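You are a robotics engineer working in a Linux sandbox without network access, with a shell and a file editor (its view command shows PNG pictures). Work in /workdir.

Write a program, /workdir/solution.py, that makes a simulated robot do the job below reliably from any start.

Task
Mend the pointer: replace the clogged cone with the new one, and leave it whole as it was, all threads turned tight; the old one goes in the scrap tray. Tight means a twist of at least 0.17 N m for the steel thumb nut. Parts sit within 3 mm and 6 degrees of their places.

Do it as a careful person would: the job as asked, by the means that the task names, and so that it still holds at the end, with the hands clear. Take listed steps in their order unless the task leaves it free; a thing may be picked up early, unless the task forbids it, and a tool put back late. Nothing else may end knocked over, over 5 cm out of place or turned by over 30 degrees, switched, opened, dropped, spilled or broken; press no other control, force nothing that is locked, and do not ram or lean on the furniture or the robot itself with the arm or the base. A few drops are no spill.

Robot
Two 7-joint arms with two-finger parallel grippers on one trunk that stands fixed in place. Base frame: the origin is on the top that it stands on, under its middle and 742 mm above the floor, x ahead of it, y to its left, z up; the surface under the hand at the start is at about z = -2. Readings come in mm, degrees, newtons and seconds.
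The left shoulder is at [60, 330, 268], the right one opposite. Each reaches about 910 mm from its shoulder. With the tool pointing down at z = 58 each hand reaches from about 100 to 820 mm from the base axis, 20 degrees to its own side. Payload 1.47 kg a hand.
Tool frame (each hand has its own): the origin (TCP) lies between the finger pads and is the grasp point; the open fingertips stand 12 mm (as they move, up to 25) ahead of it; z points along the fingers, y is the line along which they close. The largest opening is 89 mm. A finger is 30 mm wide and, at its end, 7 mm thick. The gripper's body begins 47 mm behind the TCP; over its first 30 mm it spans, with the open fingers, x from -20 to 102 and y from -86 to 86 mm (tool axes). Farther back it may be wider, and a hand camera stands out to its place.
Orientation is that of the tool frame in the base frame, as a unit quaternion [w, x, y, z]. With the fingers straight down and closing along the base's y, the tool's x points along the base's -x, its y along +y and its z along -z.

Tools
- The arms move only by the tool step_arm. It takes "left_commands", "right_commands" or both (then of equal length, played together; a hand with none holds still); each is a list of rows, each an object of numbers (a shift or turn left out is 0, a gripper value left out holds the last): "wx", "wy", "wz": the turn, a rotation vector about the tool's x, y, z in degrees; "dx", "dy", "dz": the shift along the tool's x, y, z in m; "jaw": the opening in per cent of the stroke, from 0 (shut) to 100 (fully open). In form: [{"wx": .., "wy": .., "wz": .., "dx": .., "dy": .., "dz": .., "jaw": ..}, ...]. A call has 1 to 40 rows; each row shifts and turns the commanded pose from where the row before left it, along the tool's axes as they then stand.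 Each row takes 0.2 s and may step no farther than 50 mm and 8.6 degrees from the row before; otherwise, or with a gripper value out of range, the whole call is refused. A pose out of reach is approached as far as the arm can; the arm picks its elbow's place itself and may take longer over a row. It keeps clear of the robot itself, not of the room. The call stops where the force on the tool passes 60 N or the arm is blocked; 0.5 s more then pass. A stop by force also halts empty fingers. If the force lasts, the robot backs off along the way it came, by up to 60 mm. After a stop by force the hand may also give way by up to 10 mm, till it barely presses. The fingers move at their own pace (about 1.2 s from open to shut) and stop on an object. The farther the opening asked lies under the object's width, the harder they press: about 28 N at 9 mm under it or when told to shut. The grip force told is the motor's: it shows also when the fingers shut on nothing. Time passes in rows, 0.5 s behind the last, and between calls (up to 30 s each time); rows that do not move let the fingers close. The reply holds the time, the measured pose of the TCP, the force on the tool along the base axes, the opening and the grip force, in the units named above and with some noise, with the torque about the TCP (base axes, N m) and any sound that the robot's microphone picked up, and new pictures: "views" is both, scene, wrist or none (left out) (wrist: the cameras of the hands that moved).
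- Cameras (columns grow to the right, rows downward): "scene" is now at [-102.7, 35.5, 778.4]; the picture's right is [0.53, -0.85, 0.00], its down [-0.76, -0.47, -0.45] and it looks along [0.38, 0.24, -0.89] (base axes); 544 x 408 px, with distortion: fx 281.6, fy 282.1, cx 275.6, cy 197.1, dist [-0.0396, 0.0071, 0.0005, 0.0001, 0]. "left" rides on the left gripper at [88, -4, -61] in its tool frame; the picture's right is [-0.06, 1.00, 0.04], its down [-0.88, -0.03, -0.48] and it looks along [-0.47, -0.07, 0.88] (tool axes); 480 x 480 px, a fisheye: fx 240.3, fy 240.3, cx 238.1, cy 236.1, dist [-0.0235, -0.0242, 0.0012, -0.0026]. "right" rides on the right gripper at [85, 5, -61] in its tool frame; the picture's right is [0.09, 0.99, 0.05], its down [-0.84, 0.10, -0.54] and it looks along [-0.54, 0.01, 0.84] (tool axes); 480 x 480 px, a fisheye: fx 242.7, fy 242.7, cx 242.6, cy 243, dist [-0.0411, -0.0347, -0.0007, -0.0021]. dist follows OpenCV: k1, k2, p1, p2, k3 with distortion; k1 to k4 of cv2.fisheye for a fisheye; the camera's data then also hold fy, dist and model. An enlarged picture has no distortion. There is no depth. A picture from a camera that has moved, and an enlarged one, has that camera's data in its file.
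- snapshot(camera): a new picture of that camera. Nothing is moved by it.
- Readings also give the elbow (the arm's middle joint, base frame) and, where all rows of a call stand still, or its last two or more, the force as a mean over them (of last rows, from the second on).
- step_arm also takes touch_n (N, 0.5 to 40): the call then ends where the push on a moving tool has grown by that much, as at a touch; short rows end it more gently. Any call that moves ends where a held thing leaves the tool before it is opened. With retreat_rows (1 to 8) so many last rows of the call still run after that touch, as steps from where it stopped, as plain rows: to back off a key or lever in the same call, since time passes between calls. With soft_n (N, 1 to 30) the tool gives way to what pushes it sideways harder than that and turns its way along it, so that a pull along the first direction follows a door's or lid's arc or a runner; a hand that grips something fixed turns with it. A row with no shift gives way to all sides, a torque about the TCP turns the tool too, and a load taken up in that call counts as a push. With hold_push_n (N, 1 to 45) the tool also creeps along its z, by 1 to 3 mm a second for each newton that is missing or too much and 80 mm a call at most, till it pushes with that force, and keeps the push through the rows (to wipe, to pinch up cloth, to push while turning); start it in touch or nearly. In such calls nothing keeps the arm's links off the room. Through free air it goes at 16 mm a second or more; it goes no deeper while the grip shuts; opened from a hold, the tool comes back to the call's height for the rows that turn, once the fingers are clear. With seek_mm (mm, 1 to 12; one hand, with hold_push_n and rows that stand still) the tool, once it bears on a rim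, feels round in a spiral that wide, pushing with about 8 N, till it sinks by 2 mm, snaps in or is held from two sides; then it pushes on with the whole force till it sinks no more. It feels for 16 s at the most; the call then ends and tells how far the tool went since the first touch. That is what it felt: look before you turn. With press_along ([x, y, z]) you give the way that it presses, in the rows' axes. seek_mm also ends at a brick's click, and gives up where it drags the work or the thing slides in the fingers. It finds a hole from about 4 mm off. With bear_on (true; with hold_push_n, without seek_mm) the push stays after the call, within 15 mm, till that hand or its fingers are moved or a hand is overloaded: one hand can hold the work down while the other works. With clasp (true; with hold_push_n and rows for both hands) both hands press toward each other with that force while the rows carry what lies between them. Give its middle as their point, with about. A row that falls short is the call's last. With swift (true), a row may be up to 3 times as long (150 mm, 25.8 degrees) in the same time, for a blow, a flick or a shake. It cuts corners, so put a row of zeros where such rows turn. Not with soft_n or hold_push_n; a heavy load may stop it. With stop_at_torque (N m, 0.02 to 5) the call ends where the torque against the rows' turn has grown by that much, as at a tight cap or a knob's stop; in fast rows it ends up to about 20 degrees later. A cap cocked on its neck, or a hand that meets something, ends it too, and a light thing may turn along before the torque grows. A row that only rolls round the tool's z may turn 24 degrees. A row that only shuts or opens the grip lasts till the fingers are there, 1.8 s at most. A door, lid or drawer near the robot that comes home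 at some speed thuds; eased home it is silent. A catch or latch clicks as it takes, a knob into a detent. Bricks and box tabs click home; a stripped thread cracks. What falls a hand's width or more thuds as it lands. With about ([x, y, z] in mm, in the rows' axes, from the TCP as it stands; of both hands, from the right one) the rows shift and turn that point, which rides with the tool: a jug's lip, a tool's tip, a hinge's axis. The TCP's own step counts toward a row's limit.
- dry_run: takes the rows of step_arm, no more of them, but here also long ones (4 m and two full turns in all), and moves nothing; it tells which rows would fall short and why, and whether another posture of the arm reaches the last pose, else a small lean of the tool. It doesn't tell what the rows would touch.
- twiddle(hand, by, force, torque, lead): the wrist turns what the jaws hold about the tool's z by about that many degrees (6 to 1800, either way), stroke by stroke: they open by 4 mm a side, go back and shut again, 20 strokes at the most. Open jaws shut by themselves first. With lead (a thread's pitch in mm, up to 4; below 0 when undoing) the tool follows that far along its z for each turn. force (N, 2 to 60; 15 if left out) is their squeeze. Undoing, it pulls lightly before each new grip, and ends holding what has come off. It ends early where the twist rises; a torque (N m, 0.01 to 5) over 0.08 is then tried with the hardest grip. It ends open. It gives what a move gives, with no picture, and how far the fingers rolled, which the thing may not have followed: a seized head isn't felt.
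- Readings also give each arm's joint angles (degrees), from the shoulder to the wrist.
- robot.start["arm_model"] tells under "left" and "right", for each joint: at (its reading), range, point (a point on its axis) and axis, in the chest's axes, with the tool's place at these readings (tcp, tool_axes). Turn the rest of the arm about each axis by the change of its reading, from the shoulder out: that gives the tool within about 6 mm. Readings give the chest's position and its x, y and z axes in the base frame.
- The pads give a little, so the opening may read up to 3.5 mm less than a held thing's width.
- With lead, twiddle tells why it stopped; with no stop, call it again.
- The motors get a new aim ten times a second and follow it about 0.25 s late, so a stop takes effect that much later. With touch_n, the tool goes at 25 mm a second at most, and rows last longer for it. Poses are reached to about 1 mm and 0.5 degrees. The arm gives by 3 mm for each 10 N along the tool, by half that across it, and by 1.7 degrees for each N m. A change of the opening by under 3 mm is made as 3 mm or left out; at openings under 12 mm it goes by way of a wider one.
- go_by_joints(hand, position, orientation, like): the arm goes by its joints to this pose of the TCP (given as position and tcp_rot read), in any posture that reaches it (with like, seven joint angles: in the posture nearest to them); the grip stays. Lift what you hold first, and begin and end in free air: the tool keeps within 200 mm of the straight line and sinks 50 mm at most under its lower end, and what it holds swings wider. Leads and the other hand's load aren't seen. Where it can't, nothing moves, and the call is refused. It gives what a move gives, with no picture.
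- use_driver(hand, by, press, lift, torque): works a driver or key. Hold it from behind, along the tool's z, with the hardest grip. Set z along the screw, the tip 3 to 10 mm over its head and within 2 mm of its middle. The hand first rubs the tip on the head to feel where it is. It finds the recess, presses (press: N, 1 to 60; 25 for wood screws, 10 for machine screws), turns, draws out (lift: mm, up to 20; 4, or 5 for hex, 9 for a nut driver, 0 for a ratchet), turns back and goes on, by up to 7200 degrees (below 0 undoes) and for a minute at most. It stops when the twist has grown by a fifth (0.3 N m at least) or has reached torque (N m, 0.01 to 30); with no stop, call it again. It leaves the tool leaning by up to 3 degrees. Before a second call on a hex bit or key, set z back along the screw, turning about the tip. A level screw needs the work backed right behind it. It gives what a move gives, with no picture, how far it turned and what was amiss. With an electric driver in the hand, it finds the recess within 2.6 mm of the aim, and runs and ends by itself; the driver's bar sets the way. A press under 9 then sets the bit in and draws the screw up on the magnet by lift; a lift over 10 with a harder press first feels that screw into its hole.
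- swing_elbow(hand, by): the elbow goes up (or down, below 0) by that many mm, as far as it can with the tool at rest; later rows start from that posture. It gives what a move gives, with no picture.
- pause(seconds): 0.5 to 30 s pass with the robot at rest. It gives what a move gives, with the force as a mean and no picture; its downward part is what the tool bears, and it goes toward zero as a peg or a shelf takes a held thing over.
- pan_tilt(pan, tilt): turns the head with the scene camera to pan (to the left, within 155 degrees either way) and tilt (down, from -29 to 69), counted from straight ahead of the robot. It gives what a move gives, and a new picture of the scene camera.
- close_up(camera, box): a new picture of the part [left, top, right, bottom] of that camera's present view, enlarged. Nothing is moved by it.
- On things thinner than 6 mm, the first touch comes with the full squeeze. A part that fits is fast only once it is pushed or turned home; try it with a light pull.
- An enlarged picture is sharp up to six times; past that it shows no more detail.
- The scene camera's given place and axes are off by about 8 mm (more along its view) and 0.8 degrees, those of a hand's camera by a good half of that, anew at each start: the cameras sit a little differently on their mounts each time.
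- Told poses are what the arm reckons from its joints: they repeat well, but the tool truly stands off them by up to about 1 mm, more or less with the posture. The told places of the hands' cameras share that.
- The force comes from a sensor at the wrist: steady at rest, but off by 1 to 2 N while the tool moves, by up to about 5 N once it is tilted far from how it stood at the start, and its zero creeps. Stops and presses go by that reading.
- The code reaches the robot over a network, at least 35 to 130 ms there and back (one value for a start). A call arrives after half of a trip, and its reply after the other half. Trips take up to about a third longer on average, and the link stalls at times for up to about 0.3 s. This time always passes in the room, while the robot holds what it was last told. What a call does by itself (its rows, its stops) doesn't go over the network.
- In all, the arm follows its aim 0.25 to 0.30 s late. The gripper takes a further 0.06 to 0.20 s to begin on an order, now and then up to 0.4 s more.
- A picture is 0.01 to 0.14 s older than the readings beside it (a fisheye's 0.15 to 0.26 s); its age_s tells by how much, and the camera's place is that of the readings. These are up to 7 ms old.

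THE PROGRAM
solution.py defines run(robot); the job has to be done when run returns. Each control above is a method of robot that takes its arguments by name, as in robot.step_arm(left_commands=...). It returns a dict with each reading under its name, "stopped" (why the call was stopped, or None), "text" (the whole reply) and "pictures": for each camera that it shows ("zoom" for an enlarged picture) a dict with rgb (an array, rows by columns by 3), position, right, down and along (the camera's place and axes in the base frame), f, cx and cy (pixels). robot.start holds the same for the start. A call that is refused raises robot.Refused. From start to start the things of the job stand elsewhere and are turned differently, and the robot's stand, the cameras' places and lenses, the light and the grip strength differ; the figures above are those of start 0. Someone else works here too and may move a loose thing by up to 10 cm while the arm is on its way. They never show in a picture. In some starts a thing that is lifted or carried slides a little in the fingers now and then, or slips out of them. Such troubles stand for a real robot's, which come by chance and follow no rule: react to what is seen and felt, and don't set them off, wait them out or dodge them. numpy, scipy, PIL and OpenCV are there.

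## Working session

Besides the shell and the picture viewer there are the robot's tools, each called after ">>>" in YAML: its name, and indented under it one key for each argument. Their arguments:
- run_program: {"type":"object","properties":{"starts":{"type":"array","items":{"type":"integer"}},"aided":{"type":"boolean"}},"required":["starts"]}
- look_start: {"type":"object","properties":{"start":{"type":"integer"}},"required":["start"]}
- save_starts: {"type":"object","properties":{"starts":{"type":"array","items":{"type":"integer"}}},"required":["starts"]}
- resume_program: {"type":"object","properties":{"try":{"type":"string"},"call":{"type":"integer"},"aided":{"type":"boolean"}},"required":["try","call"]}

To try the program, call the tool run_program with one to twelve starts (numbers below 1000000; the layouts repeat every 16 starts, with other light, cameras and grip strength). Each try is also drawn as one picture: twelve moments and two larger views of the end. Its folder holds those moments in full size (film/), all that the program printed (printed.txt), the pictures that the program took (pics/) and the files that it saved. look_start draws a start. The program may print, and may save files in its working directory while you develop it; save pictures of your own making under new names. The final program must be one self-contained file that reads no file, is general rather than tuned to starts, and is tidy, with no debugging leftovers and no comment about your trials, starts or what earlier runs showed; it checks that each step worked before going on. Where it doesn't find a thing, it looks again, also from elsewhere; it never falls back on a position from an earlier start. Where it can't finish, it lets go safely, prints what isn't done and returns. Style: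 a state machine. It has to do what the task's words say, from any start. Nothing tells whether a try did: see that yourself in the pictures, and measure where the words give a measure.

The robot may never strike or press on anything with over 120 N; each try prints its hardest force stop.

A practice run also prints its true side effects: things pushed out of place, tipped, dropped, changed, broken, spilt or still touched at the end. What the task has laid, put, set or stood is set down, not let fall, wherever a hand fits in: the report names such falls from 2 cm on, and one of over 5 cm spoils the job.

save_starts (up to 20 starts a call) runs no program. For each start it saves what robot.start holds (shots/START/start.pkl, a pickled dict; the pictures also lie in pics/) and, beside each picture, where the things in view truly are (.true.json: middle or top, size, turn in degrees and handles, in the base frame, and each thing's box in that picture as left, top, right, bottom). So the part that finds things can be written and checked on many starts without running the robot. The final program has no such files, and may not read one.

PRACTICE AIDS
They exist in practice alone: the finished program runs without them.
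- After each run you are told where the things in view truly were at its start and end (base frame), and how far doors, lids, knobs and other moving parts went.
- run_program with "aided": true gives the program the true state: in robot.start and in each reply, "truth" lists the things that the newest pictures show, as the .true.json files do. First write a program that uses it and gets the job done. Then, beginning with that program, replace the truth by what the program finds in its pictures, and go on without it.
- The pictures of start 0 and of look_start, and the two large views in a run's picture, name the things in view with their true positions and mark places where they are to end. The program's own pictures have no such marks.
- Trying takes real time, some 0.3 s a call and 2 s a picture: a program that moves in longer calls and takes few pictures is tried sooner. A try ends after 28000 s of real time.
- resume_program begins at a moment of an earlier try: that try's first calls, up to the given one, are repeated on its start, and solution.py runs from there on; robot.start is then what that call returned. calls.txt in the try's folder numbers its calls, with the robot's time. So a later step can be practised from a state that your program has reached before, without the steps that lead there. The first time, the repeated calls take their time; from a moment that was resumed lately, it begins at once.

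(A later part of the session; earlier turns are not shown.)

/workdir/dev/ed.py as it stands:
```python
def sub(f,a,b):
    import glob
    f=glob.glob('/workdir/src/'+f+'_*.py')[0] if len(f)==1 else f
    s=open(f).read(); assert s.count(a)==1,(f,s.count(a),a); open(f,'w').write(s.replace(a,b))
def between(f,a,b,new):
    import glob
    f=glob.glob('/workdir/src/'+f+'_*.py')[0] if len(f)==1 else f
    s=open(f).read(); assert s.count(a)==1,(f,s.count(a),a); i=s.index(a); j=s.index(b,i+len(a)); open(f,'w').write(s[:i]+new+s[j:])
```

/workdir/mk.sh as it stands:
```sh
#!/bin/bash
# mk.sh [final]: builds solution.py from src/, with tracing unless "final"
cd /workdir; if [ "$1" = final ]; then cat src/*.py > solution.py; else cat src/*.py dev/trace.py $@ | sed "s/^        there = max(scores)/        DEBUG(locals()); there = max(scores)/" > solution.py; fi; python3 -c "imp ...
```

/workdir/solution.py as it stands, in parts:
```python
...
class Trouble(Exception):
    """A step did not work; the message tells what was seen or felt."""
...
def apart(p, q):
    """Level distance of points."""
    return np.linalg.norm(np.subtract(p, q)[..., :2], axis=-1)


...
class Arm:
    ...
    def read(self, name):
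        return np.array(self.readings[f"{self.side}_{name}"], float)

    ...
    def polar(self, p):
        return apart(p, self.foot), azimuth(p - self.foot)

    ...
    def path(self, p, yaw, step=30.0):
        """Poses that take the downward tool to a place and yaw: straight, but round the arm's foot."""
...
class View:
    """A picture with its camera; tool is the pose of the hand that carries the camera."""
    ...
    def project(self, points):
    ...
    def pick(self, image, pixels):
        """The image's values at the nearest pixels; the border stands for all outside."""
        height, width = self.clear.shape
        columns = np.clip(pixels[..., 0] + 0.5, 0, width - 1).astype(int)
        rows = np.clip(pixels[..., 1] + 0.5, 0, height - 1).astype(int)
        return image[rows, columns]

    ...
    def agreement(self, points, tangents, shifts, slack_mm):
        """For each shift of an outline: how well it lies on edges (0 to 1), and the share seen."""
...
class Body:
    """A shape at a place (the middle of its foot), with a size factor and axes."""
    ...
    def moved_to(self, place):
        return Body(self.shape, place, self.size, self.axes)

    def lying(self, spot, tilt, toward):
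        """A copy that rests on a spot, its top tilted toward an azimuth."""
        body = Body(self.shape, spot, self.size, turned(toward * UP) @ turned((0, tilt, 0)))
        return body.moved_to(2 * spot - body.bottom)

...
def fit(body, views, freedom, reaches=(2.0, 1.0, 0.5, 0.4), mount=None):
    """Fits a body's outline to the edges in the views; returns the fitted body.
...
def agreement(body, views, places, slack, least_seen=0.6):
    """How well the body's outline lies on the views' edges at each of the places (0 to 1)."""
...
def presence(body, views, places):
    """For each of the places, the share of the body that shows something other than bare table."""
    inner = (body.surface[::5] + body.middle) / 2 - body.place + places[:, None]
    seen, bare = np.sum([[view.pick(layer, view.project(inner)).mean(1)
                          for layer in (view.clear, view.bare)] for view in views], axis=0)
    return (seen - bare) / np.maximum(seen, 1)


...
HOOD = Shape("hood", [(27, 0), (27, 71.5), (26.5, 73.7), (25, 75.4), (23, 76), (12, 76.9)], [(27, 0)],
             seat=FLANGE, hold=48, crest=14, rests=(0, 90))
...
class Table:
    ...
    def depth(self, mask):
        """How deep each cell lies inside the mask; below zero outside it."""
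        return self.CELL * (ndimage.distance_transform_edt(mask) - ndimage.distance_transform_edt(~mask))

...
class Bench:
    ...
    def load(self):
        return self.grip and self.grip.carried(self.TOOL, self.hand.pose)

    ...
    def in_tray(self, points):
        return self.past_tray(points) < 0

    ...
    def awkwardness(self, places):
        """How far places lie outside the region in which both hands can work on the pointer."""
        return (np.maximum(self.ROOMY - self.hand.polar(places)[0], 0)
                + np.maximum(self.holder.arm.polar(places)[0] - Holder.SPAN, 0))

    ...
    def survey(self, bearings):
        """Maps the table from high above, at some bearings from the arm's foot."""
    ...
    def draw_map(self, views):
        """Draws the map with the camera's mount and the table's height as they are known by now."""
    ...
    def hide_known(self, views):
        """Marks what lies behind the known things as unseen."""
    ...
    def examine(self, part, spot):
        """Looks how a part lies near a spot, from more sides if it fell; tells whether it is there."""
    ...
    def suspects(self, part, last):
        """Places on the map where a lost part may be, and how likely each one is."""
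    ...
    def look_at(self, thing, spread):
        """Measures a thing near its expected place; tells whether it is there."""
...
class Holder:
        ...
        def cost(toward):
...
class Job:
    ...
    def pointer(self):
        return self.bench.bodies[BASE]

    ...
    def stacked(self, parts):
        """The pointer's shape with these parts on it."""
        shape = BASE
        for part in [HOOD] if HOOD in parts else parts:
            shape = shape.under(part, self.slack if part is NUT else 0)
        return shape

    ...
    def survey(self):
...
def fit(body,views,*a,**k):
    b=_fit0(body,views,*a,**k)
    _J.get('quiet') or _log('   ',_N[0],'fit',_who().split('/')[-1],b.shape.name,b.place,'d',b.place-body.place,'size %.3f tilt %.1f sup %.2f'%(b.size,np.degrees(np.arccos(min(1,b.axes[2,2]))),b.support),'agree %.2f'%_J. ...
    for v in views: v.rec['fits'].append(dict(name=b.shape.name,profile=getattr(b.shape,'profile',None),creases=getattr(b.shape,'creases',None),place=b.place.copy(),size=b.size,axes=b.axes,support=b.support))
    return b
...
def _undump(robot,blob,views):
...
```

```bash
cd /workdir && dev/l 074_start187 '== park' 48 140 'recover|HOLD|TRUE (new|leaf|clamp|steel|clog|pointer base)' | sed -E 's/ F \[[^]]*\] T[-0-9.]*//'; grep -E "examine hood|TRUE pointer hood|TROUBLE" runs/074_start187/log.txt | sed -E 's/ +/ /g' | cut -c1-125 | sed -n 12,60p
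```

```text
== park 63
64 t105 l carry/glide [222.4 236.6 175.5] y-130.5 w52.8 
 TRUE pointer hood [223.0, 237.0, 150.0] -76.0 0 [105.0, 196.0]
INJECT drop hood [223.02 236.58 105.49] from base 62
65 t106 l carry/glide [222.4 236.5 175.5] y-130.5 w58.0 
 TRUE pointer hood [263.0, 355.0, 23.0] 153.0 90 [-9.0, 55.0]
66 t108 l glide/set_jaws [222.4 236.5 175.5] y-130.5 w42.0 
 TRUE pointer hood [166.0, 405.0, 23.0] -27.0 90 [-13.0, 59.0]
!! TROUBLE dropped
 TRUE pointer hood [160.0, 408.0, 23.0] -27.0 90 [-9.0, 54.0]
== plan 69
== find 69
70 t113 l sweep/glide [257.8 216. 151.8] y-99.7 w69.9 
72 t116 l sweep/glide [257.6 216.1 152.1] y-156.7 w69.9 
 examine hood [223.02 236.48 105.49] NO score 0.41 sup 0.17 pres 0.00 red 0 tilt 90 alt 0.39/90
74 t119 l sweep/glide [227.7 80.6 335.1] y-146.0 w69.9 
76 t120 l sweep/glide [290.2 137.9 334.6] y-130.0 w69.9 
78 t122 l sweep/glide [338.2 218.1 334.6] y-112.2 w69.9 
80 t124 l sweep/glide [352.8 392.2 334.7] y-77.9 w69.9 
82 t128 l sweep/glide [222.6 166.9 330.4] y-134.9 w69.9 
83 t129 l change_posture/take_posture [223. 167.3 330.1] y-134.7 w69.9 
84 t134 l change_posture/take_posture [271.9 118. 330.2] y-134.9 w69.9 
85 t137 l sweep/glide [217.5 93.8 191.9] y-126.1 w69.9 
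86 t138 l sweep/glide [218. 93. 152.1] y-126.1 w69.9 
88 t141 l sweep/glide [217.6 93.2 151.5] y-206.5 w69.9 
90 t144 l sweep/glide [204.4 102.4 151.8] y-167.6 w69.9 
92 t147 l sweep/glide [204.7 102.7 151.5] y-87.5 w69.9 
 examine hood [240. 60. -3.11] NO score 0.74 sup 0.33 pres 1.00 red 0 tilt 90 alt 0.71/90
94 t150 l sweep/glide [272.9 117.6 330.2] y-135.0 w69.9 
95 t151 l change_posture/take_posture [272.8 117.6 330.3] y-135.0 w69.9 
96 t156 l change_posture/take_posture [222.6 167.9 330. ] y-135.2 w69.9 
97 t158 l sweep/glide [235.5 181.4 191.7] y-110.5 w69.9 
98 t159 l sweep/glide [236. 181.4 151.9] y-110.1 w69.9 
100 t162 l sweep/glide [235.7 181. 152.3] y-190.2 w69.9 
 examine hood [225. 190. -3.11] NO score 0.54 sup 0.31 pres 0.00 red 0 tilt 90 alt 0.51/0
102 t166 l sweep/glide [194.1 113.7 152.3] y-128.2 w69.9 
104 t169 l sweep/glide [193.4 113.7 152.5] y-208.3 w69.9 
106 t172 l sweep/glide [201.2 104. 152.1] y-168.0 w69.9 
108 t175 l sweep/glide [201. 104.3 151.8] y-88.1 w69.9 
 examine hood [215. 80. -3.11] NO score 0.83 sup 0.40 pres 1.00 red 0 tilt 90 alt 0.76/90
110 t179 l sweep/glide [162.4 48.1 334.9] y-160.0 w69.9 
112 t182 l sweep/glide [290.3 137.2 334.4] y-130.1 w69.9 
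114 t182 l sweep/glide [291.3 137.3 334.9] y-129.6 w69.9 
116 t185 l sweep/glide [359.2 303.8 335. ] y-95.1 w69.9 
118 t187 l sweep/glide [319.5 479.6 335.4] y-59.8 w69.9 
120 t193 l sweep/glide [238.9 185.1 192.2] y-109.1 w69.9 
121 t194 l sweep/glide [238.6 185.4 152.2] y-109.0 w69.9 
123 t198 l sweep/glide [238.7 185.3 152.3] y-188.7 w69.9 
 examine hood [223.02 236.48 105.49] NO score 0.41 sup 0.17 pres 0.00 red 0 tilt 90 alt 0.39/90
 examine hood [240. 60. -3.11] NO score 0.74 sup 0.33 pres 1.00 red 0 tilt 90 alt 0.71/90
 examine hood [225. 190. -3.11] NO score 0.54 sup 0.31 pres 0.00 red 0 tilt 90 alt 0.51/0
 examine hood [215. 80. -3.11] NO score 0.83 sup 0.40 pres 1.00 red 0 tilt 90 alt 0.76/90
 examine hood [215. 205. -3.11] NO score 0.56 sup 0.31 pres 0.00 red 0 tilt 90 alt 0.50/90
 examine hood [240. 60. -3.11] NO score 0.79 sup 0.38 pres 1.00 red 0 tilt 90 alt 0.70/90
 examine hood [225. 185. -3.11] NO score 0.58 sup 0.34 pres 0.00 red 0 tilt 90 alt 0.51/0
 examine hood [225. 190. -3.11] NO score 0.61 sup 0.38 pres 0.00 red 0 tilt 90 alt 0.45/0
 examine hood [215. 80. -3.11] NO score 0.77 sup 0.32 pres 1.00 red 0 tilt 90 alt 0.73/90
 examine hood [245. 60. -3.11] NO score 0.81 sup 0.38 pres 1.00 red 0 tilt 90 alt 0.68/90
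!! TROUBLE the hood is not found
 examine hood [223.02 236.48 105.49] NO score 0.45 sup 0.20 pres 0.00 red 0 tilt 90 alt 0.39/90
 examine hood [245. 75. -3.11] NO score 0.76 sup 0.34 pres 1.00 red 0 tilt 90 alt 0.66/90
 examine hood [235. 55. -3.11] NO score 0.79 sup 0.37 pres 1.00 red 0 tilt 90 alt 0.73/90
 examine hood [215. 205. -3.11] NO score 0.57 sup 0.31 pres 0.00 red 0 tilt 90 alt 0.37/90
 examine hood [215. 205. -3.11] NO score 0.58 sup 0.31 pres 0.00 red 0 tilt 90 alt 0.56/90
 examine hood [225. 180. -3.11] NO score 0.58 sup 0.35 pres 0.00 red 0 tilt 90 alt 0.55/0
 examine hood [240. 60. -3.11] NO score 0.75 sup 0.33 pres 1.00 red 0 tilt 90 alt 0.64/90
 examine hood [215. 80. -3.11] NO score 0.71 sup 0.28 pres 1.00 red 0 tilt 90 alt 0.71/90
 examine hood [220. 195. -3.11] NO score 0.59 sup 0.34 pres 0.00 red 0 tilt 90 alt 0.56/90
 examine hood [235. 60. -3.11] NO score 0.72 sup 0.29 pres 1.00 red 0 tilt 90 alt 0.71/90
!! TROUBLE the hood is not found
 examine hood [223.02 236.48 105.49] NO score 0.46 sup 0.24 pres 0.00 red 0 tilt 90 alt 0.39/90
 examine hood [245. 75. -3.11] NO score 0.72 sup 0.31 pres 1.00 red 0 tilt 90 alt 0.68/90
 examine hood [220. 195. -3.11] NO score 0.57 sup 0.32 pres 0.00 red 0 tilt 90 alt 0.47/90
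 examine hood [235. 55. -3.11] NO score 0.80 sup 0.37 pres 1.00 red 0 tilt 90 alt 0.74/90
 examine hood [215. 205. -3.11] NO score 0.55 sup 0.32 pres 0.00 red 0 tilt 90 alt 0.38/0
 examine hood [240. 60. -3.11] NO score 0.83 sup 0.36 pres 1.00 red 0 tilt 90 alt 0.79/90
 examine hood [225. 180. -3.11] NO score 0.57 sup 0.30 pres 0.00 red 0 tilt 0 alt 0.52/90
 examine hood [215. 80. -3.11] NO score 0.73 sup 0.31 pres 1.00 red 0 tilt 90 alt 0.68/90
 examine hood [240. 60. -3.11] NO score 0.75 sup 0.32 pres 1.00 red 0 tilt 90 alt 0.74/90
 examine hood [205. 210. -3.11] NO score 0.56 sup 0.31 pres 0.00 red 0 tilt 90 alt 0.54/90
!! TROUBLE the hood is not found
 examine hood [223.02 236.48 105.49] NO score 0.42 sup 0.18 pres 0.00 red 0 tilt 90 alt 0.40/90
 examine hood [245. 75. -3.11] NO score 0.71 sup 0.30 pres 1.00 red 0 tilt 90 alt 0.70/90
 examine hood [220. 195. -3.11] NO score 0.58 sup 0.33 pres 0.00 red 0 tilt 90 alt 0.50/90
 examine hood [235. 55. -3.11] NO score 0.80 sup 0.36 pres 1.00 red 0 tilt 90 alt 0.75/90
 examine hood [215. 205. -3.11] NO score 0.61 sup 0.36 pres 0.00 red 0 tilt 90 alt 0.55/0
 examine hood [240. 60. -3.11] NO score 0.74 sup 0.31 pres 1.00 red 0 tilt 90 alt 0.73/90
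 examine hood [225. 180. -3.11] NO score 0.54 sup 0.31 pres 0.00 red 0 tilt 90 alt 0.50/0
 examine hood [215. 80. -3.11] NO score 0.79 sup 0.35 pres 1.00 red 0 tilt 90 alt 0.72/90
 examine hood [240. 60. -3.11] NO score 0.69 sup 0.29 pres 1.00 red 0 tilt 90 alt 0.68/90
 examine hood [210. 210. -3.11] NO score 0.55 sup 0.30 pres 0.00 red 0 tilt 90 alt 0.50/90
!! TROUBLE the hood is not found
 examine hood [223.02 236.48 105.49] NO score 0.46 sup 0.23 pres 0.00 red 0 tilt 90 alt 0.41/90
 examine hood [245. 75. -3.11] NO score 0.74 sup 0.34 pres 1.00 red 0 tilt 90 alt 0.70/90
 examine hood [205. 210. -3.11] NO score 0.61 sup 0.36 pres 0.00 red 0 tilt 90 alt 0.43/90
 examine hood [225. 190. -3.11] NO score 0.57 sup 0.32 pres 0.00 red 0 tilt 90 alt 0.48/90
 examine hood [215. 205. -3.11] NO score 0.53 sup 0.31 pres 0.00 red 0 tilt 90 alt 0.50/90
```

```bash
cd /workdir && sed -n 125,344p src/c_vision.py | grep -n -A22 "^def agreement\|^def presence\|def lying" | cut -d- -f2- | head -90
```

```text
140:    def lying(self, spot, tilt, toward):
        """A copy that rests on a spot, its top tilted toward an azimuth."""
        body = Body(self.shape, spot, self.size, turned(toward * UP) @ turned((0, tilt, 0)))
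        return body.moved_to(2 * spot - body.bottom)

    def carried(self, before, after):
        """Where the body is once the tool has gone from one pose to another."""
        turn = after[1] @ before[1].T
        return Body(self.shape, after[0] + turn @ (self.place - before[0]), self.size,
                    turn @ self.axes)


def freedoms(*sizes):
    """Rows for fit: each of the changes by itself, left out where its size is 0."""
    rows = np.diag(np.r_[sizes, np.zeros(max(7 - len(sizes), 0))])
    return rows[rows.any(1)]


def fit(body, views, freedom, reaches=(2.0, 1.0, 0.5, 0.4), mount=None):
    """Fits a body's outline to the edges in the views; returns the fitted body.

    The rows of freedom are the changes that are allowed, each as large as it is likely to be:
    seven columns as in Body.changed and, with mount, six more that refine it in place.
-
202:def agreement(body, views, places, slack, least_seen=0.6):
    """How well the body's outline lies on the views' edges at each of the places (0 to 1)."""
    totals = np.zeros((2, len(places)))
    tiles = np.round((places - places.mean(0)) / 70)
    for tile in np.unique(tiles, axis=0):
        chosen = (tiles == tile).all(1)
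        trial = body.moved_to(places[chosen].mean(0))
        for view in views:
            totals[:, chosen] += view.agreement(*trial.outline(view), places[chosen] - trial.place,
                                                slack)
    return totals[0] / np.maximum(totals[1], least_seen)


215:def presence(body, views, places):
    """For each of the places, the share of the body that shows something other than bare table."""
    inner = (body.surface[::5] + body.middle) / 2 - body.place + places[:, None]
    seen, bare = np.sum([[view.pick(layer, view.project(inner)).mean(1)
                          for layer in (view.clear, view.bare)] for view in views], axis=0)
    return (seen - bare) / np.maximum(seen, 1)
```

```bash
cd /workdir && grep -l "examine" runs/0[4-7]*/log.txt | while read f; do n=$(grep -c "find/locate/retrace/survey" $f); [ $n -gt 0 ] && echo -n "$(dirname $f | cut -d/ -f2):$n "; done; ls dev
```

```text
040_start10:4 040_start14:4 040_start4:4 040_start6:28 041_start9:5 043_start18:5 043_start20:5 043_start31:102 044_start19:4 044_start22:4 044_start24:4 046_start22:4 046_start32:4 047_start28:4 053_start32:4 054_start32:4 055_start103:4 055_start109:4 055_start98:4 056_start103:4 056_start105:4 056_start98:4 057_start113:4 057_start122:4 058_start128:4 058_start135:4 058_start139:4 058_start141:4 058_start143:4 059_start146:4 059_start147:4 059_start153:4 061_start160:8 061_start167:4 061_start168:15 061_start173:4 062_start168:12 063_start168:12 067_start168:4 074_start177:4 074_start187:165 074_start188:4 074_start189:5 ba.py
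ba2.py
c.sh
collect1.py
data.py
drop.py
e1.py
ed.py
edge.py
elb.py
elb2.py
ev
hard.py
hold.py
hy
hz
kin.py
l
layouts.py
lg.sh
lib0.py
mkwide.py
opt.py
probe.py
rat.py
rec.py
rs.py
sh1.py
sh2.py
sh3.py
sm
snap.py
so
sv1.py
sv2.py
tip.py
tq
tq2.py
trace.py
trec.py
twisted.py
wl.py
wound.py
```

```bash
cd /workdir && python3 - <<'E'
exec(open('dev/ed.py').read())
between('f','    def suspects(','    def look_at(','''    def suspects(self, part, last):
        """Places on the map where a lost part may be, and how likely each one is."""
        table, body = self.table, Body(part, last, self.size)
        self.hide_known(table.views)
        reach = apart(table.cells, self.hand.foot)
        places = table.cells[((table.depth(self.ever_bare) > -8) | self.in_tray(table.cells))
                             & (reach > 90) & (reach < 620)]
        guises = [body] + [body.lying(last, 90, toward) for toward in range(0, 180, 20) if part is HOOD]
        scores = np.max([agreement(guise, table.views, places + guise.place - last, 3.0, 1.0)
                         for guise in guises], axis=0)
        scores *= np.clip(presence(body, table.views, places), 0.25, 0.6)
        return places, scores / (1 + (apart(places, last) / 250) ** 2)

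    def retrace(self, part, last):
        """Finds a part that has fallen or was moved from its last place."""
        if self.examine(part, last):
            return
        vain = []
        for bearings in self.SURVEYS:
            self.survey(sorted([*bearings, np.clip(self.hand.polar(last)[1] - 10, -80, 45)]))
            places, scores = self.suspects(part, last)
            for _ in range(3):
                tried = sum(apart(places, spot) < part.radius + 8 for spot in vain)
                vain.append(places[(scores * 0.3 ** tried).argmax()])
                if self.examine(part, vain[-1]):
                    return
        raise Trouble(f"the {part.name} is not found")

''')
E
./mk.sh; cat > dev/tsus.py <<'E'
import sys,glob,pickle,types,time,re
sys.path.insert(0,'/workdir')
import solution as S, numpy as np, cv2
sys.modules['__main__'].__dict__.update({k:v for k,v in S.__dict__.items() if k[0]!='_' })
NM={'hood':'pointer hood','nut':'steel thumb nut','collar':'clamp collar'}
for d in sorted(sum((glob.glob('/workdir/runs/%s*'%p) for p in sys.argv[1:]),[])):
    L=open(d+'/log.txt').read()
    if 'retrace/survey' not in L: continue
    SN,V=pickle.load(open(d+'/snap.pkl','rb')); D=[r for r in pickle.load(open(d+'/data.pkl','rb')) if 'retrace/survey' in r['tag']]
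    groups=[]
    for r in D:
        if groups and r['n']-groups[-1][-1]['n']<5: groups[-1].append(r)
        else: groups.append([r])
    for g in groups[:3]:
        n=max(k for k in SN if k<g[0]['n'])
        job=S._undump(types.SimpleNamespace(start={}),SN[n][1],V); b=job.bench
        if not b.stray: continue
        part,last=b.stray.shape,b.stray.bottom
        views=[]
        for r in g:
            v=S.View({**r['pic'],'rgb':cv2.imdecode(r['pic']['rgb'],1)},(r['p'],r['R'])); v.clear=cv2.imdecode(r['clear'],0); views.append(v)
        job.pointer.shape=job.stacked([p for p in job.stack if p is not part])
        b.draw_map(views); t=time.time(); pl,sc=b.suspects(part,last); t=time.time()-t
        name=NM.get(part.name,part.name); tr=None; k=0
        for l in L.split('\n'):
            m=re.match(r'(\d+) t',l)
            if m and int(m[1])>g[-1]['n']: break
            m=re.match(r' +TRUE %s \[(.*?)\] \S+ (\S+)'%name,l)
            if m: tr=np.array(m[1].split(','),float); tilt=m[2]
        near=S.apart(pl,tr)<25
        print(d.split('/')[-1],part.name,tr[:2],tilt,'true %.3f best other %.3f'%(sc[near].max() if near.any() else -1,sc[S.apart(pl,tr)>45].max()),'off %.0f'%S.apart(pl[sc.argmax()],tr),'%.1fs'%t)
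E
python3 dev/tsus.py 058 059 061 062 063 074 2>&1 | tail -40
```

```text
1974 solution.py
058_start128 collar [416. 123.] 0 true 0.427 best other 0.184 off 2 1.8s
058_start135 new cone [159. 187.] 0 true 0.179 best other 0.352 off 193 1.9s
058_start139 new cone [ 34. 131.] 0 true 0.325 best other 0.213 off 1 2.0s
058_start141 hood [439. 397.] 0 true 0.474 best other 0.164 off 2 14.1s
058_start143 nut [274. 175.] 0 true 0.459 best other 0.204 off 1 1.9s
059_start146 nut [239. 235.] 0 true 0.466 best other 0.153 off 1 1.9s
059_start147 nut [ 123. -111.] 0 true 0.363 best other 0.176 off 2 2.0s
059_start153 new cone [285. 486.] 0 true 0.505 best other 0.249 off 1 2.1s
061_start160 collar [300. 172.] 90 true 0.365 best other 0.291 off 2 1.8s
061_start160 clogged cone [279.  93.] 100 true 0.250 best other 0.119 off 8 2.0s
061_start167 nut [355. -56.] 0 true 0.342 best other 0.181 off 1 2.1s
061_start168 hood [243. 246.] 90 true 0.246 best other 0.219 off 9 13.3s
061_start168 hood [325. 306.] 90 true 0.440 best other 0.110 off 6 12.8s
061_start168 hood [353. 348.] 90 true 0.297 best other 0.083 off 8 9.9s
061_start173 hood [264. 454.] 90 true 0.424 best other 0.172 off 9 14.2s
062_start168 hood [243. 246.] 90 true 0.247 best other 0.212 off 9 13.8s
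062_start168 hood [325. 271.] 90 true 0.336 best other 0.090 off 12 13.6s
062_start168 nut [334. 111.] 0 true 0.455 best other 0.122 off 1 1.8s
063_start168 hood [243. 246.] 90 true 0.246 best other 0.221 off 9 13.7s
063_start168 hood [305. 159.] 90 true 0.457 best other 0.139 off 8 14.2s
063_start168 hood [356. 280.] 0 true 0.487 best other 0.104 off 1 13.9s
074_start177 clogged cone [319. 177.] 180 true 0.256 best other 0.099 off 2 2.2s
074_start187 hood [160. 408.] 90 true 0.279 best other 0.211 off 6 14.6s
074_start187 hood [160. 408.] 90 true 0.292 best other 0.178 off 8 20.0s
074_start187 hood [160. 408.] 90 true 0.280 best other 0.197 off 8 23.0s
074_start188 new cone [389. 362.] 100 true 0.172 best other 0.322 off 103 2.1s
074_start189 new cone [151. 483.] 0 true 0.365 best other 0.172 off 2 2.0s
```

```bash
cd /workdir && ./mk.sh final && awk 'length>104{print FILENAME": "FNR": "length": "$0}' src/*.py; python3 -m pyflakes solution.py 2>&1 | head; grep -nE "open\(|pickle|DEBUG|truth|start [0-9]|print\(" solution.py; sed -n 110,205p src/c_vision.py; python3 - <<'E'
import ast,re
src=open('/workdir/solution.py').read(); t=ast.parse(src)
for n in ast.walk(t):
    if isinstance(n,(ast.FunctionDef,ast.ClassDef)) and len(re.findall(r'\b%s\b'%n.name,src))<2 and n.name.upper() not in src: print('unused',n.name)
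for a in set(re.findall(r'self\.(\w+)',src)):
    if len(re.findall(r'\b%s\b'%a,src))<2: print('attr',a)
E
```

```text
1863 solution.py
src/e_table.py: 26: 105:         return self.CELL * (ndimage.distance_transform_edt(mask) - ndimage.distance_transform_edt(~mask))
src/e_table.py: 46: 105:         return np.min([np.median(view.pick((view.blue - view.level) * view.clear, view.project(patches)),
src/f_bench.py: 136: 105:         return places[np.argmin(apart(places, here) + 10 * self.awkwardness(places) + 30 * taken.sum(1))]
src/f_bench.py: 467: 106:         """The tool's pose with its fingertips a gap off the pointer's side, and lifted off its flange."""
src/g_job.py: 116: 105:         seen = fit(body.moved_to(places[agreement(body, [view], places, 0.6).argmax()]), [view], freedom)
python3.13: No module named pyflakes
1317:                print(f"{state.name}: {trouble}")
1702:        print(f"The nut is tightened with {twist:.2f} N m.")
1737:        print("The pointer is mended, and the clogged cone is in the scrap tray.")
1852:                print(f"GIVE_UP: {trouble}")
1858:        print("Not done: " + "; ".join(step for step in done if not done[step]) + ".")
        tones = sum(cv2.remap(self.tones, np.float32(line + k * beside), None, cv2.INTER_CUBIC,
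                              borderMode=cv2.BORDER_REPLICATE) for k in (-1.5, 0, 1.5)) / 3
        light = np.exp(tones - tones.mean(1, keepdims=True))
        slope = np.linalg.norm(light[:, 2:] - light[:, :-2], axis=2)
        before, here, after = slope[:, :-2], slope[:, 1:-1], slope[:, 2:]
        peaks = (here >= before) & (here > after) & (here > 0.018)
        merit = peaks * np.sqrt(here) / (1 + (steps[2:-2] / reach) ** 2)
        best = np.arange(len(points)), merit.argmax(1)
        bend = np.minimum(before[best] - 2 * here[best] + after[best], -1e-9)
        offset = steps[2:-2][best[1]] + np.clip((before[best] - after[best]) / bend / 4, -0.3, 0.3)
        found = (merit[best] > 0) & (self.pick(self.clear, pixels) > 0)
        return pixels + offset[:, None] * normals, normals, found


class Shape:
    """A body of revolution: its profile (radius, height) and the circles that show as edges.

    A part also has the height of its seat in the pointer, that of the fingertips on it, that of a
    crest which stands on its top, and the tilts at which it can lie still.
    """

    def __init__(self, name, profile, creases, seat=0.0, hold=0.0, crest=0.0, rests=(0,)):
        self.name, self.seat, self.hold, self.crest, self.rests = name, seat, hold, crest, rests
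        self.profile = np.array(profile, float)
        self.creases = np.array(creases, float).reshape(-1, 2)
        self.radius, self.height = self.profile.max(0)
        self.waist = self.profile[self.profile[:, 0] == self.radius, 1].mean()
        rims = [r * heading(np.arange(0, 360, 20)) + z * UP for r, z in self.profile]
        self.surface = np.vstack([*rims, 0 * UP, self.height * UP])

    def under(self, other, slack=0.0):
        """This body with a part on its seat, or by slack above it."""
        own, seat = self.profile, other.seat + slack
        lift, top = [0, seat], seat + other.height
        below = (own[:, 1] < seat) | ((own[:, 1] == seat) & (own[:, 0] > other.profile[0, 0]))
        profile = [own[below], other.profile + lift]
        if self.height > top:
            profile += [[(np.interp(top, own[:, 1], own[:, 0]), top)], own[own[:, 1] > top]]
        shown = (self.creases[:, 1] <= seat) | (self.creases[:, 1] > top)
        creases = np.vstack([self.creases[shown], other.creases + lift])
        return Shape(self.name, np.vstack(profile), creases, crest=other.crest)

    def girth(self, z):
        """The radius at a height; 0 above and below the body."""
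        return np.interp(z, *self.profile.T[::-1], left=0, right=0)

    def ring(self, margin):
        """Points on the table all round the body."""
        return (self.radius + margin) * heading(np.arange(0, 360, 20))

    def outline(self, eye):
        """Points and tangents of the edges seen from eye, all in the body's own frame."""
        profile = np.vstack([(0, 0), self.profile, (0, self.height)])
        run = np.diff(profile, axis=0)
        far, toward = np.hypot(eye[0], eye[1]) + 1e-6, azimuth(eye)
        # A band of the surface faces the eye where gain * cos(angle from the eye) > bound.
        gain = run[:, 1] * far
        bound = run[:, 1] * profile[:-1, 0] + run[:, 0] * (eye[2] - profile[:-1, 1])
        angles = np.arange(3.75, 360, 7.5)
        faces = gain[:, None] * np.cos(np.radians(angles)) > bound[:, None]
        circles = {tuple(corner): angles[faces[i] != faces[i + 1]]
                   for i, corner in enumerate(self.profile)}
        circles.update({tuple(crease): angles for crease in self.creases})
        points = [r * heading(toward + a) + z * UP for (r, z), a in circles.items()]
        tangents = [heading(toward + a + 90) for a in circles.values()]
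        for i in np.flatnonzero(np.abs(bound) < np.abs(gain)):
            length = np.linalg.norm(run[i])
            count = int(length / 2.5 + 0.5)
            along = profile[i] + (np.arange(count)[:, None] + 0.5) / max(count, 1) * run[i]
            for side in (1, -1):
                out = heading(toward + side * np.degrees(np.arccos(bound[i] / gain[i])))
                points.append(along @ [out, UP])
                tangents.append(np.tile(run[i] @ [out, UP] / length, (count, 1)))
        points, tangents = np.vstack(points), np.vstack(tangents)
        rays = (eye - points) / np.linalg.norm(eye - points, axis=1, keepdims=True)
        path = points[:, None] + np.arange(0, self.height + self.radius, 1.5)[:, None] * rays[:, None]
        inside = apart(path, 0) < self.girth(path[..., 2]) - 0.15
        seen = ~inside[:, 1:].any(1)
        return points[seen], tangents[seen]


class Rim:
    """The rim of an oblong tray."""

    crest = 0.0

    def __init__(self, name, length, width, height):
        self.name, self.radius, self.height = name, np.hypot(length, width) / 2, height
        corners = np.array([(a * length / 2, b * width / 2, height)
                            for a, b in ((1, 1), (-1, 1), (-1, -1), (1, -1))])
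        self.surface = np.vstack([corners, corners - height * UP])
        sides = np.roll(corners, -1, 0) - corners
        shares = np.linspace(0.12, 0.88, 16)
        self.points = np.vstack([corners + share * sides for share in shares])
        self.tangents = np.tile(sides / np.linalg.norm(sides, axis=1)[:, None], (len(shares), 1))
```

```bash
cd /workdir && python3 - <<'E'
exec(open('dev/ed.py').read())
sub('e','''        return self.CELL * (ndimage.distance_transform_edt(mask) - ndimage.distance_transform_edt(~mask))''','''        inside, outside = (ndimage.distance_transform_edt(cells) for cells in (mask, ~mask))
        return self.CELL * (inside - outside)''')
sub('e','''        return np.min([np.median(view.pick((view.blue - view.level) * view.clear, view.project(patches)),
                                 axis=-1) for view in self.views], axis=0)''','''        blues = [view.pick((view.blue - view.level) * view.clear, view.project(patches))
                 for view in self.views]
        return np.median(blues, axis=-1).min(0)''')
sub('f','''        return places[np.argmin(apart(places, here) + 10 * self.awkwardness(places) + 30 * taken.sum(1))]''','''        cost = apart(places, here) + 10 * self.awkwardness(places) + 30 * taken.sum(1)
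        return places[cost.argmin()]''')
sub('f',"""The tool's pose with its fingertips a gap off the pointer's side, and lifted off its flange.""","""The pose with the fingertips a gap off the pointer's side and lifted off its flange.""")
sub('g','''        seen = fit(body.moved_to(places[agreement(body, [view], places, 0.6).argmax()]), [view], freedom)''','''        place = places[agreement(body, [view], places, 0.6).argmax()]
        seen = fit(body.moved_to(place), [view], freedom)''')
E
./mk.sh final; md5sum solution.py; rm -rf runs/068_*
```

```text
1867 solution.py
858e9fab1f6952411342970bdb72a5f3  solution.py
```

>>> run_program:
  starts: [3200,3201,3202,3203,3204,3205]

```text
start 3200: the program ran to its end; ended at 672 s after 390 calls; force stops 0; side effects: none; picture: runs/075_start3200/film.png
truly, at the start (base frame, mm): new cone middle [395.0, 313.0, 13.0], turned -89.0 degrees; pointer hood middle [286.0, 278.0, 64.0], turned -79.0 degrees; scrap tray top [244.0, 101.0, 2.0], turned -144.0 degrees; tone block middle [346.0, -69.0, 8.0], turned -69.0 degrees; tone block middle [387.0, -159.0, 8.0], turned 0.0 degrees; leaflet middle [533.0, 368.0, 122.0], turned -96.0 degrees; scrap tray middle [244.0, 101.0, 11.0], turned -144.0 degrees; tone block middle [368.0, -241.0, 8.0], turned 175.0 degrees; tone block middle [202.0, -23.0, 8.0], turned -79.0 degrees; pointer base middle [286.0, 278.0, 41.0], turned -79.0 degrees
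truly, at the end (base frame, mm): new cone middle [286.0, 279.0, 42.0], turned 173.0 degrees; pointer hood middle [286.0, 279.0, 64.0], turned -79.0 degrees; clogged cone middle [247.0, 97.0, 17.0], turned -119.0 degrees; scrap tray top [245.0, 100.0, 2.0], turned -144.0 degrees; scrap tray middle [245.0, 100.0, 11.0], turned -144.0 degrees; tone block middle [202.0, -23.0, 8.0], turned -79.0 degrees; pointer base middle [286.0, 279.0, 41.0], turned -80.0 degrees; tone block middle [346.0, -69.0, 8.0], turned -69.0 degrees; tone block middle [368.0, -241.0, 8.0], turned 175.0 degrees; tone block middle [387.0, -159.0, 8.0], turned 0.0 degrees; tone block middle [304.0, -341.0, 8.0], turned -57.0 degrees; tone scale frame middle [218.0, -230.0, 5.0], turned -96.0 degrees; tone block middle [240.0, -431.0, 8.0], turned -154.0 degrees; leaflet middle [533.0, 368.0, 122.0], turned -96.0 degrees
The nut is tightened with 0.28 N m.
The pointer is mended, and the clogged cone is in the scrap tray.

start 3201: the program ran to its end; ended at 736 s after 423 calls; force stops 0; side effects: none; picture: runs/075_start3201/film.png
truly, at the start (base frame, mm): new cone middle [247.0, 512.0, 13.0], turned -169.0 degrees; pointer hood middle [228.0, 343.0, 64.0], turned -87.0 degrees; scrap tray top [299.0, 207.0, 2.0], turned -95.0 degrees; tone block middle [377.0, 73.0, 9.0], turned -131.0 degrees; tone block middle [465.0, 31.0, 9.0], turned 47.0 degrees; tone block middle [279.0, 76.0, 9.0], turned -58.0 degrees; tone block middle [485.0, -100.0, 9.0], turned 165.0 degrees; scrap tray middle [299.0, 207.0, 12.0], turned -95.0 degrees; tone scale frame middle [333.0, -120.0, 5.0], turned -77.0 degrees; tone block middle [474.0, -228.0, 9.0], turned -77.0 degrees
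truly, at the end (base frame, mm): new cone middle [227.0, 342.0, 42.0], turned -136.0 degrees; pointer hood middle [227.0, 342.0, 64.0], turned -90.0 degrees; clogged cone middle [300.0, 209.0, 17.0], turned -118.0 degrees; scrap tray top [299.0, 207.0, 2.0], turned -95.0 degrees; scrap tray middle [299.0, 207.0, 12.0], turned -95.0 degrees; pointer base middle [227.0, 342.0, 41.0], turned -91.0 degrees; tone block middle [279.0, 76.0, 9.0], turned -58.0 degrees; tone block middle [377.0, 73.0, 9.0], turned -131.0 degrees; tone block middle [465.0, 31.0, 9.0], turned 47.0 degrees; leaflet middle [463.0, 480.0, 138.0], turned -83.0 degrees; tone block middle [360.0, -316.0, 9.0], turned -4.0 degrees; tone block middle [453.0, -336.0, 9.0], turned -138.0 degrees; tone block middle [474.0, -228.0, 9.0], turned -77.0 degrees; tone scale frame middle [333.0, -120.0, 5.0], turned -77.0 degrees; tone block middle [485.0, -100.0, 9.0], turned 165.0 degrees
The nut is tightened with 0.33 N m.
The pointer is mended, and the clogged cone is in the scrap tray.

start 3202: the program ran to its end; ended at 609 s after 356 calls; force stops 0; side effects: none; picture: runs/075_start3202/film.png
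truly, at the start (base frame, mm): new cone middle [438.0, 402.0, 7.0], turned 175.0 degrees; pointer hood middle [366.0, 259.0, 59.0], turned -117.0 degrees; scrap tray top [406.0, 104.0, -5.0], turned -117.0 degrees; tone block middle [418.0, -28.0, 2.0], turned -99.0 degrees; leaflet middle [642.0, 167.0, 122.0], turned -107.0 degrees; scrap tray middle [406.0, 104.0, 4.0], turned -117.0 degrees; pointer base middle [366.0, 259.0, 36.0], turned -117.0 degrees; tone block middle [294.0, -17.0, 2.0], turned -58.0 degrees; tone block middle [457.0, -147.0, 2.0], turned -50.0 degrees
truly, at the end (base frame, mm): new cone middle [369.0, 261.0, 36.0], turned 150.0 degrees; pointer hood middle [368.0, 261.0, 59.0], turned -119.0 degrees; clogged cone middle [409.0, 107.0, 10.0], turned -137.0 degrees; scrap tray top [406.0, 104.0, -5.0], turned -117.0 degrees; scrap tray middle [406.0, 104.0, 4.0], turned -117.0 degrees; pointer base middle [368.0, 261.0, 36.0], turned -118.0 degrees; tone block middle [418.0, -28.0, 2.0], turned -99.0 degrees; tone block middle [294.0, -17.0, 2.0], turned -58.0 degrees; leaflet middle [642.0, 167.0, 122.0], turned -107.0 degrees; tone block middle [457.0, -147.0, 2.0], turned -50.0 degrees; tone block middle [337.0, -286.0, 2.0], turned 149.0 degrees; tone scale frame middle [252.0, -238.0, -1.0], turned -103.0 degrees; tone block middle [348.0, -423.0, 2.0], turned -72.0 degrees; tone block middle [229.0, -488.0, 2.0], turned -83.0 degrees
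The nut is tightened with 0.34 N m.
The pointer is mended, and the clogged cone is in the scrap tray.

start 3203: the program ran to its end; ended at 740 s after 395 calls; force stops 0; side effects: none; picture: runs/075_start3203/film.png
truly, at the start (base frame, mm): new cone middle [345.0, 342.0, 8.0], turned -133.0 degrees; pointer hood middle [307.0, 186.0, 61.0], turned -104.0 degrees; scrap tray top [270.0, 43.0, -4.0], turned -80.0 degrees; leaflet middle [506.0, 164.0, 118.0], turned -98.0 degrees; tone block middle [374.0, -83.0, 4.0], turned -167.0 degrees; pointer base middle [307.0, 186.0, 38.0], turned -104.0 degrees; scrap tray middle [270.0, 43.0, 5.0], turned -80.0 degrees; tone block middle [423.0, -192.0, 4.0], turned -7.0 degrees; tone block middle [248.0, -76.0, 4.0], turned -100.0 degrees
truly, at the end (base frame, mm): new cone middle [308.0, 187.0, 38.0], turned -167.0 degrees; clamp collar middle [308.0, 187.0, 61.0], turned -108.0 degrees; steel thumb nut middle [307.0, 187.0, 77.0], turned -88.0 degrees; pointer hood middle [307.0, 187.0, 61.0], turned -107.0 degrees; clogged cone middle [269.0, 37.0, 12.0], turned -129.0 degrees; scrap tray top [270.0, 43.0, -4.0], turned -80.0 degrees; scrap tray middle [270.0, 43.0, 5.0], turned -80.0 degrees; pointer base middle [307.0, 187.0, 38.0], turned -107.0 degrees; tone block middle [248.0, -76.0, 4.0], turned -100.0 degrees; tone block middle [374.0, -83.0, 4.0], turned -167.0 degrees; leaflet middle [506.0, 164.0, 118.0], turned -98.0 degrees; tone block middle [328.0, -304.0, 4.0], turned 179.0 degrees; tone block middle [423.0, -192.0, 4.0], turned -7.0 degrees; tone scale frame middle [236.0, -289.0, 0.0], turned -97.0 degrees; tone block middle [388.0, -458.0, 4.0], turned -53.0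 degrees
PARK: the left hand was stopped: stopped in row 14 (left hand): the held thing left the tool; the commanded pose is now the measured one
The nut is tightened with 0.42 N m.
The pointer is mended, and the clogged cone is in the scrap tray.

start 3204: the program ran to its end; ended at 750 s after 443 calls; force stops 0; side effects: none; picture: runs/075_start3204/film.png
truly, at the start (base frame, mm): new cone middle [298.0, 454.0, 9.0], turned -47.0 degrees; pointer hood middle [344.0, 374.0, 58.0], turned -87.0 degrees; scrap tray top [350.0, 169.0, -2.0], turned -97.0 degrees; tone block middle [362.0, 33.0, 5.0], turned -98.0 degrees; tone block middle [381.0, -87.0, 5.0], turned 20.0 degrees; scrap tray middle [350.0, 169.0, 8.0], turned -97.0 degrees; tone block middle [261.0, 66.0, 5.0], turned -94.0 degrees; prism head middle [-47.0, 671.0, 13.0], turned 144.0 degrees; tone block middle [390.0, -198.0, 5.0], turned -148.0 degrees; leaflet middle [575.0, 301.0, 136.0], turned -99.0 degrees; tone scale frame middle [237.0, -138.0, 1.0], turned -113.0 degrees; tone block middle [337.0, -309.0, 5.0], turned -99.0 degrees; pointer base middle [344.0, 374.0, 36.0], turned -87.0 degrees
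truly, at the end (base frame, mm): new cone middle [343.0, 374.0, 37.0], turned -62.0 degrees; clamp collar middle [343.0, 373.0, 59.0], turned -58.0 degrees; steel thumb nut middle [344.0, 373.0, 73.0], turned -7.0 degrees; pointer hood middle [344.0, 373.0, 58.0], turned -89.0 degrees; clogged cone middle [352.0, 172.0, 13.0], turned -118.0 degrees; scrap tray top [350.0, 169.0, -2.0], turned -97.0 degrees; scrap tray middle [350.0, 169.0, 8.0], turned -97.0 degrees; tone block middle [261.0, 66.0, 5.0], turned -94.0 degrees; tone block middle [362.0, 33.0, 5.0], turned -98.0 degrees; pointer base middle [344.0, 373.0, 36.0], turned -87.0 degrees; leaflet middle [575.0, 301.0, 136.0], turned -99.0 degrees; tone block middle [381.0, -87.0, 5.0], turned 20.0 degrees; tone block middle [337.0, -309.0, 5.0], turned -99.0 degrees; tone block middle [390.0, -198.0, 5.0], turned -148.0 degrees; tone scale frame middle [237.0, -138.0, 1.0], turned -113.0 degrees; tone block middle [255.0, -387.0, 5.0], turned -110.0 degrees
SET_ON: the left hand was stopped: stopped in row 5 (left hand): the held thing left the tool; the commanded pose is now the measured one
FETCH: the collar is no longer under the hand
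FETCH: the collar is not seen at its place
The nut is tightened with 0.36 N m.
The pointer is mended, and the clogged cone is in the scrap tray.

start 3205: the program ran to its end; ended at 751 s after 433 calls; force stops 0; side effects: none; picture: runs/075_start3205/film.png
truly, at the start (base frame, mm): new cone middle [152.0, 466.0, 8.0], turned -145.0 degrees; pointer hood middle [187.0, 349.0, 58.0], turned -76.0 degrees; scrap tray top [242.0, 185.0, -3.0], turned -58.0 degrees; tone block middle [468.0, -18.0, 5.0], turned 4.0 degrees; tone block middle [358.0, 45.0, 5.0], turned -141.0 degrees; tone block middle [402.0, -82.0, 5.0], turned -148.0 degrees; tone block middle [480.0, -183.0, 5.0], turned -82.0 degrees; tone block middle [238.0, 36.0, 5.0], turned -87.0 degrees; tone scale frame middle [304.0, -151.0, 1.0], turned -75.0 degrees; scrap tray middle [242.0, 185.0, 7.0], turned -58.0 degrees
truly, at the end (base frame, mm): new cone middle [183.0, 349.0, 36.0], turned -142.0 degrees; pointer hood middle [184.0, 349.0, 58.0], turned -79.0 degrees; clogged cone middle [247.0, 187.0, 12.0], turned -120.0 degrees; scrap tray top [242.0, 185.0, -3.0], turned -58.0 degrees; scrap tray middle [242.0, 185.0, 7.0], turned -58.0 degrees; tone block middle [238.0, 36.0, 5.0], turned -87.0 degrees; pointer base middle [184.0, 349.0, 36.0], turned -77.0 degrees; tone block middle [358.0, 45.0, 5.0], turned -141.0 degrees; leaflet middle [411.0, 442.0, 126.0], turned -78.0 degrees; tone block middle [468.0, -18.0, 5.0], turned 4.0 degrees; tone block middle [402.0, -82.0, 5.0], turned -148.0 degrees; tone block middle [482.0, -330.0, 5.0], turned -75.0 degrees; tone block middle [480.0, -183.0, 5.0], turned -82.0 degrees; tone scale frame middle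 [304.0, -151.0, 1.0], turned -75.0 degrees; tone block middle [314.0, -408.0, 5.0], turned 35.0 degrees
The nut is tightened with 0.30 N m.
The pointer is mended, and the clogged cone is in the scrap tray.
```

```bash
cd /workdir && md5sum solution.py && wc -l solution.py && ls runs | tail -12 && sed -n 1,60p solution.py
```

```text
858e9fab1f6952411342970bdb72a5f3  solution.py
1867 solution.py
073_start200
074_start177
074_start186
074_start187
074_start188
074_start189
075_start3200
075_start3201
075_start3202
075_start3203
075_start3204
075_start3205
"""Mends the pointer: the new cone takes the place of the clogged one, which goes in the scrap tray.

The pointer is a base with a spindle that carries a cone, a clamp collar and a thumb nut, all under a
hood that snaps on. The left hand does the work and finds everything with its camera; the right hand
holds the base down while the hood is pulled and the nut is turned. The state machine is Job, at the
end of the file. Units are mm, degrees and newtons, in the base frame unless stated otherwise.
"""

from collections import Counter
from contextlib import suppress
from enum import Enum
from functools import cached_property
from itertools import product

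import cv2
import numpy as np
from scipy import ndimage
from scipy.spatial.transform import Rotation

UP = np.array([0.0, 0.0, 1.0])


class Trouble(Exception):
    """A step did not work; the message tells what was seen or felt."""


class OutOfReach(Trouble):
    """An arm has come to the end of a joint."""


FAULTS = Trouble, LookupError, ValueError, cv2.error      # also from pictures that make no sense


# ---------------------------------------------------------------- geometry

def wrap(angle):
    return (angle + 180) % 360 - 180


def heading(angle):
    """Level unit vector(s) at an azimuth in degrees."""
    a = np.radians(angle)
    return np.stack([np.cos(a), np.sin(a), 0 * a], -1)


def azimuth(v):
    return np.degrees(np.arctan2(v[..., 1], v[..., 0]))


def apart(p, q):
    """Level distance of points."""
    return np.linalg.norm(np.subtract(p, q)[..., :2], axis=-1)


def disc(radius, step):
    """Level shifts that fill a disc."""
    line = step * np.arange(-(radius // step), radius // step + 1)
    shifts = np.stack(np.meshgrid(line, line, 0.0), -1).reshape(-1, 3)
    return shifts[apart(shifts, 0) <= radius]
```

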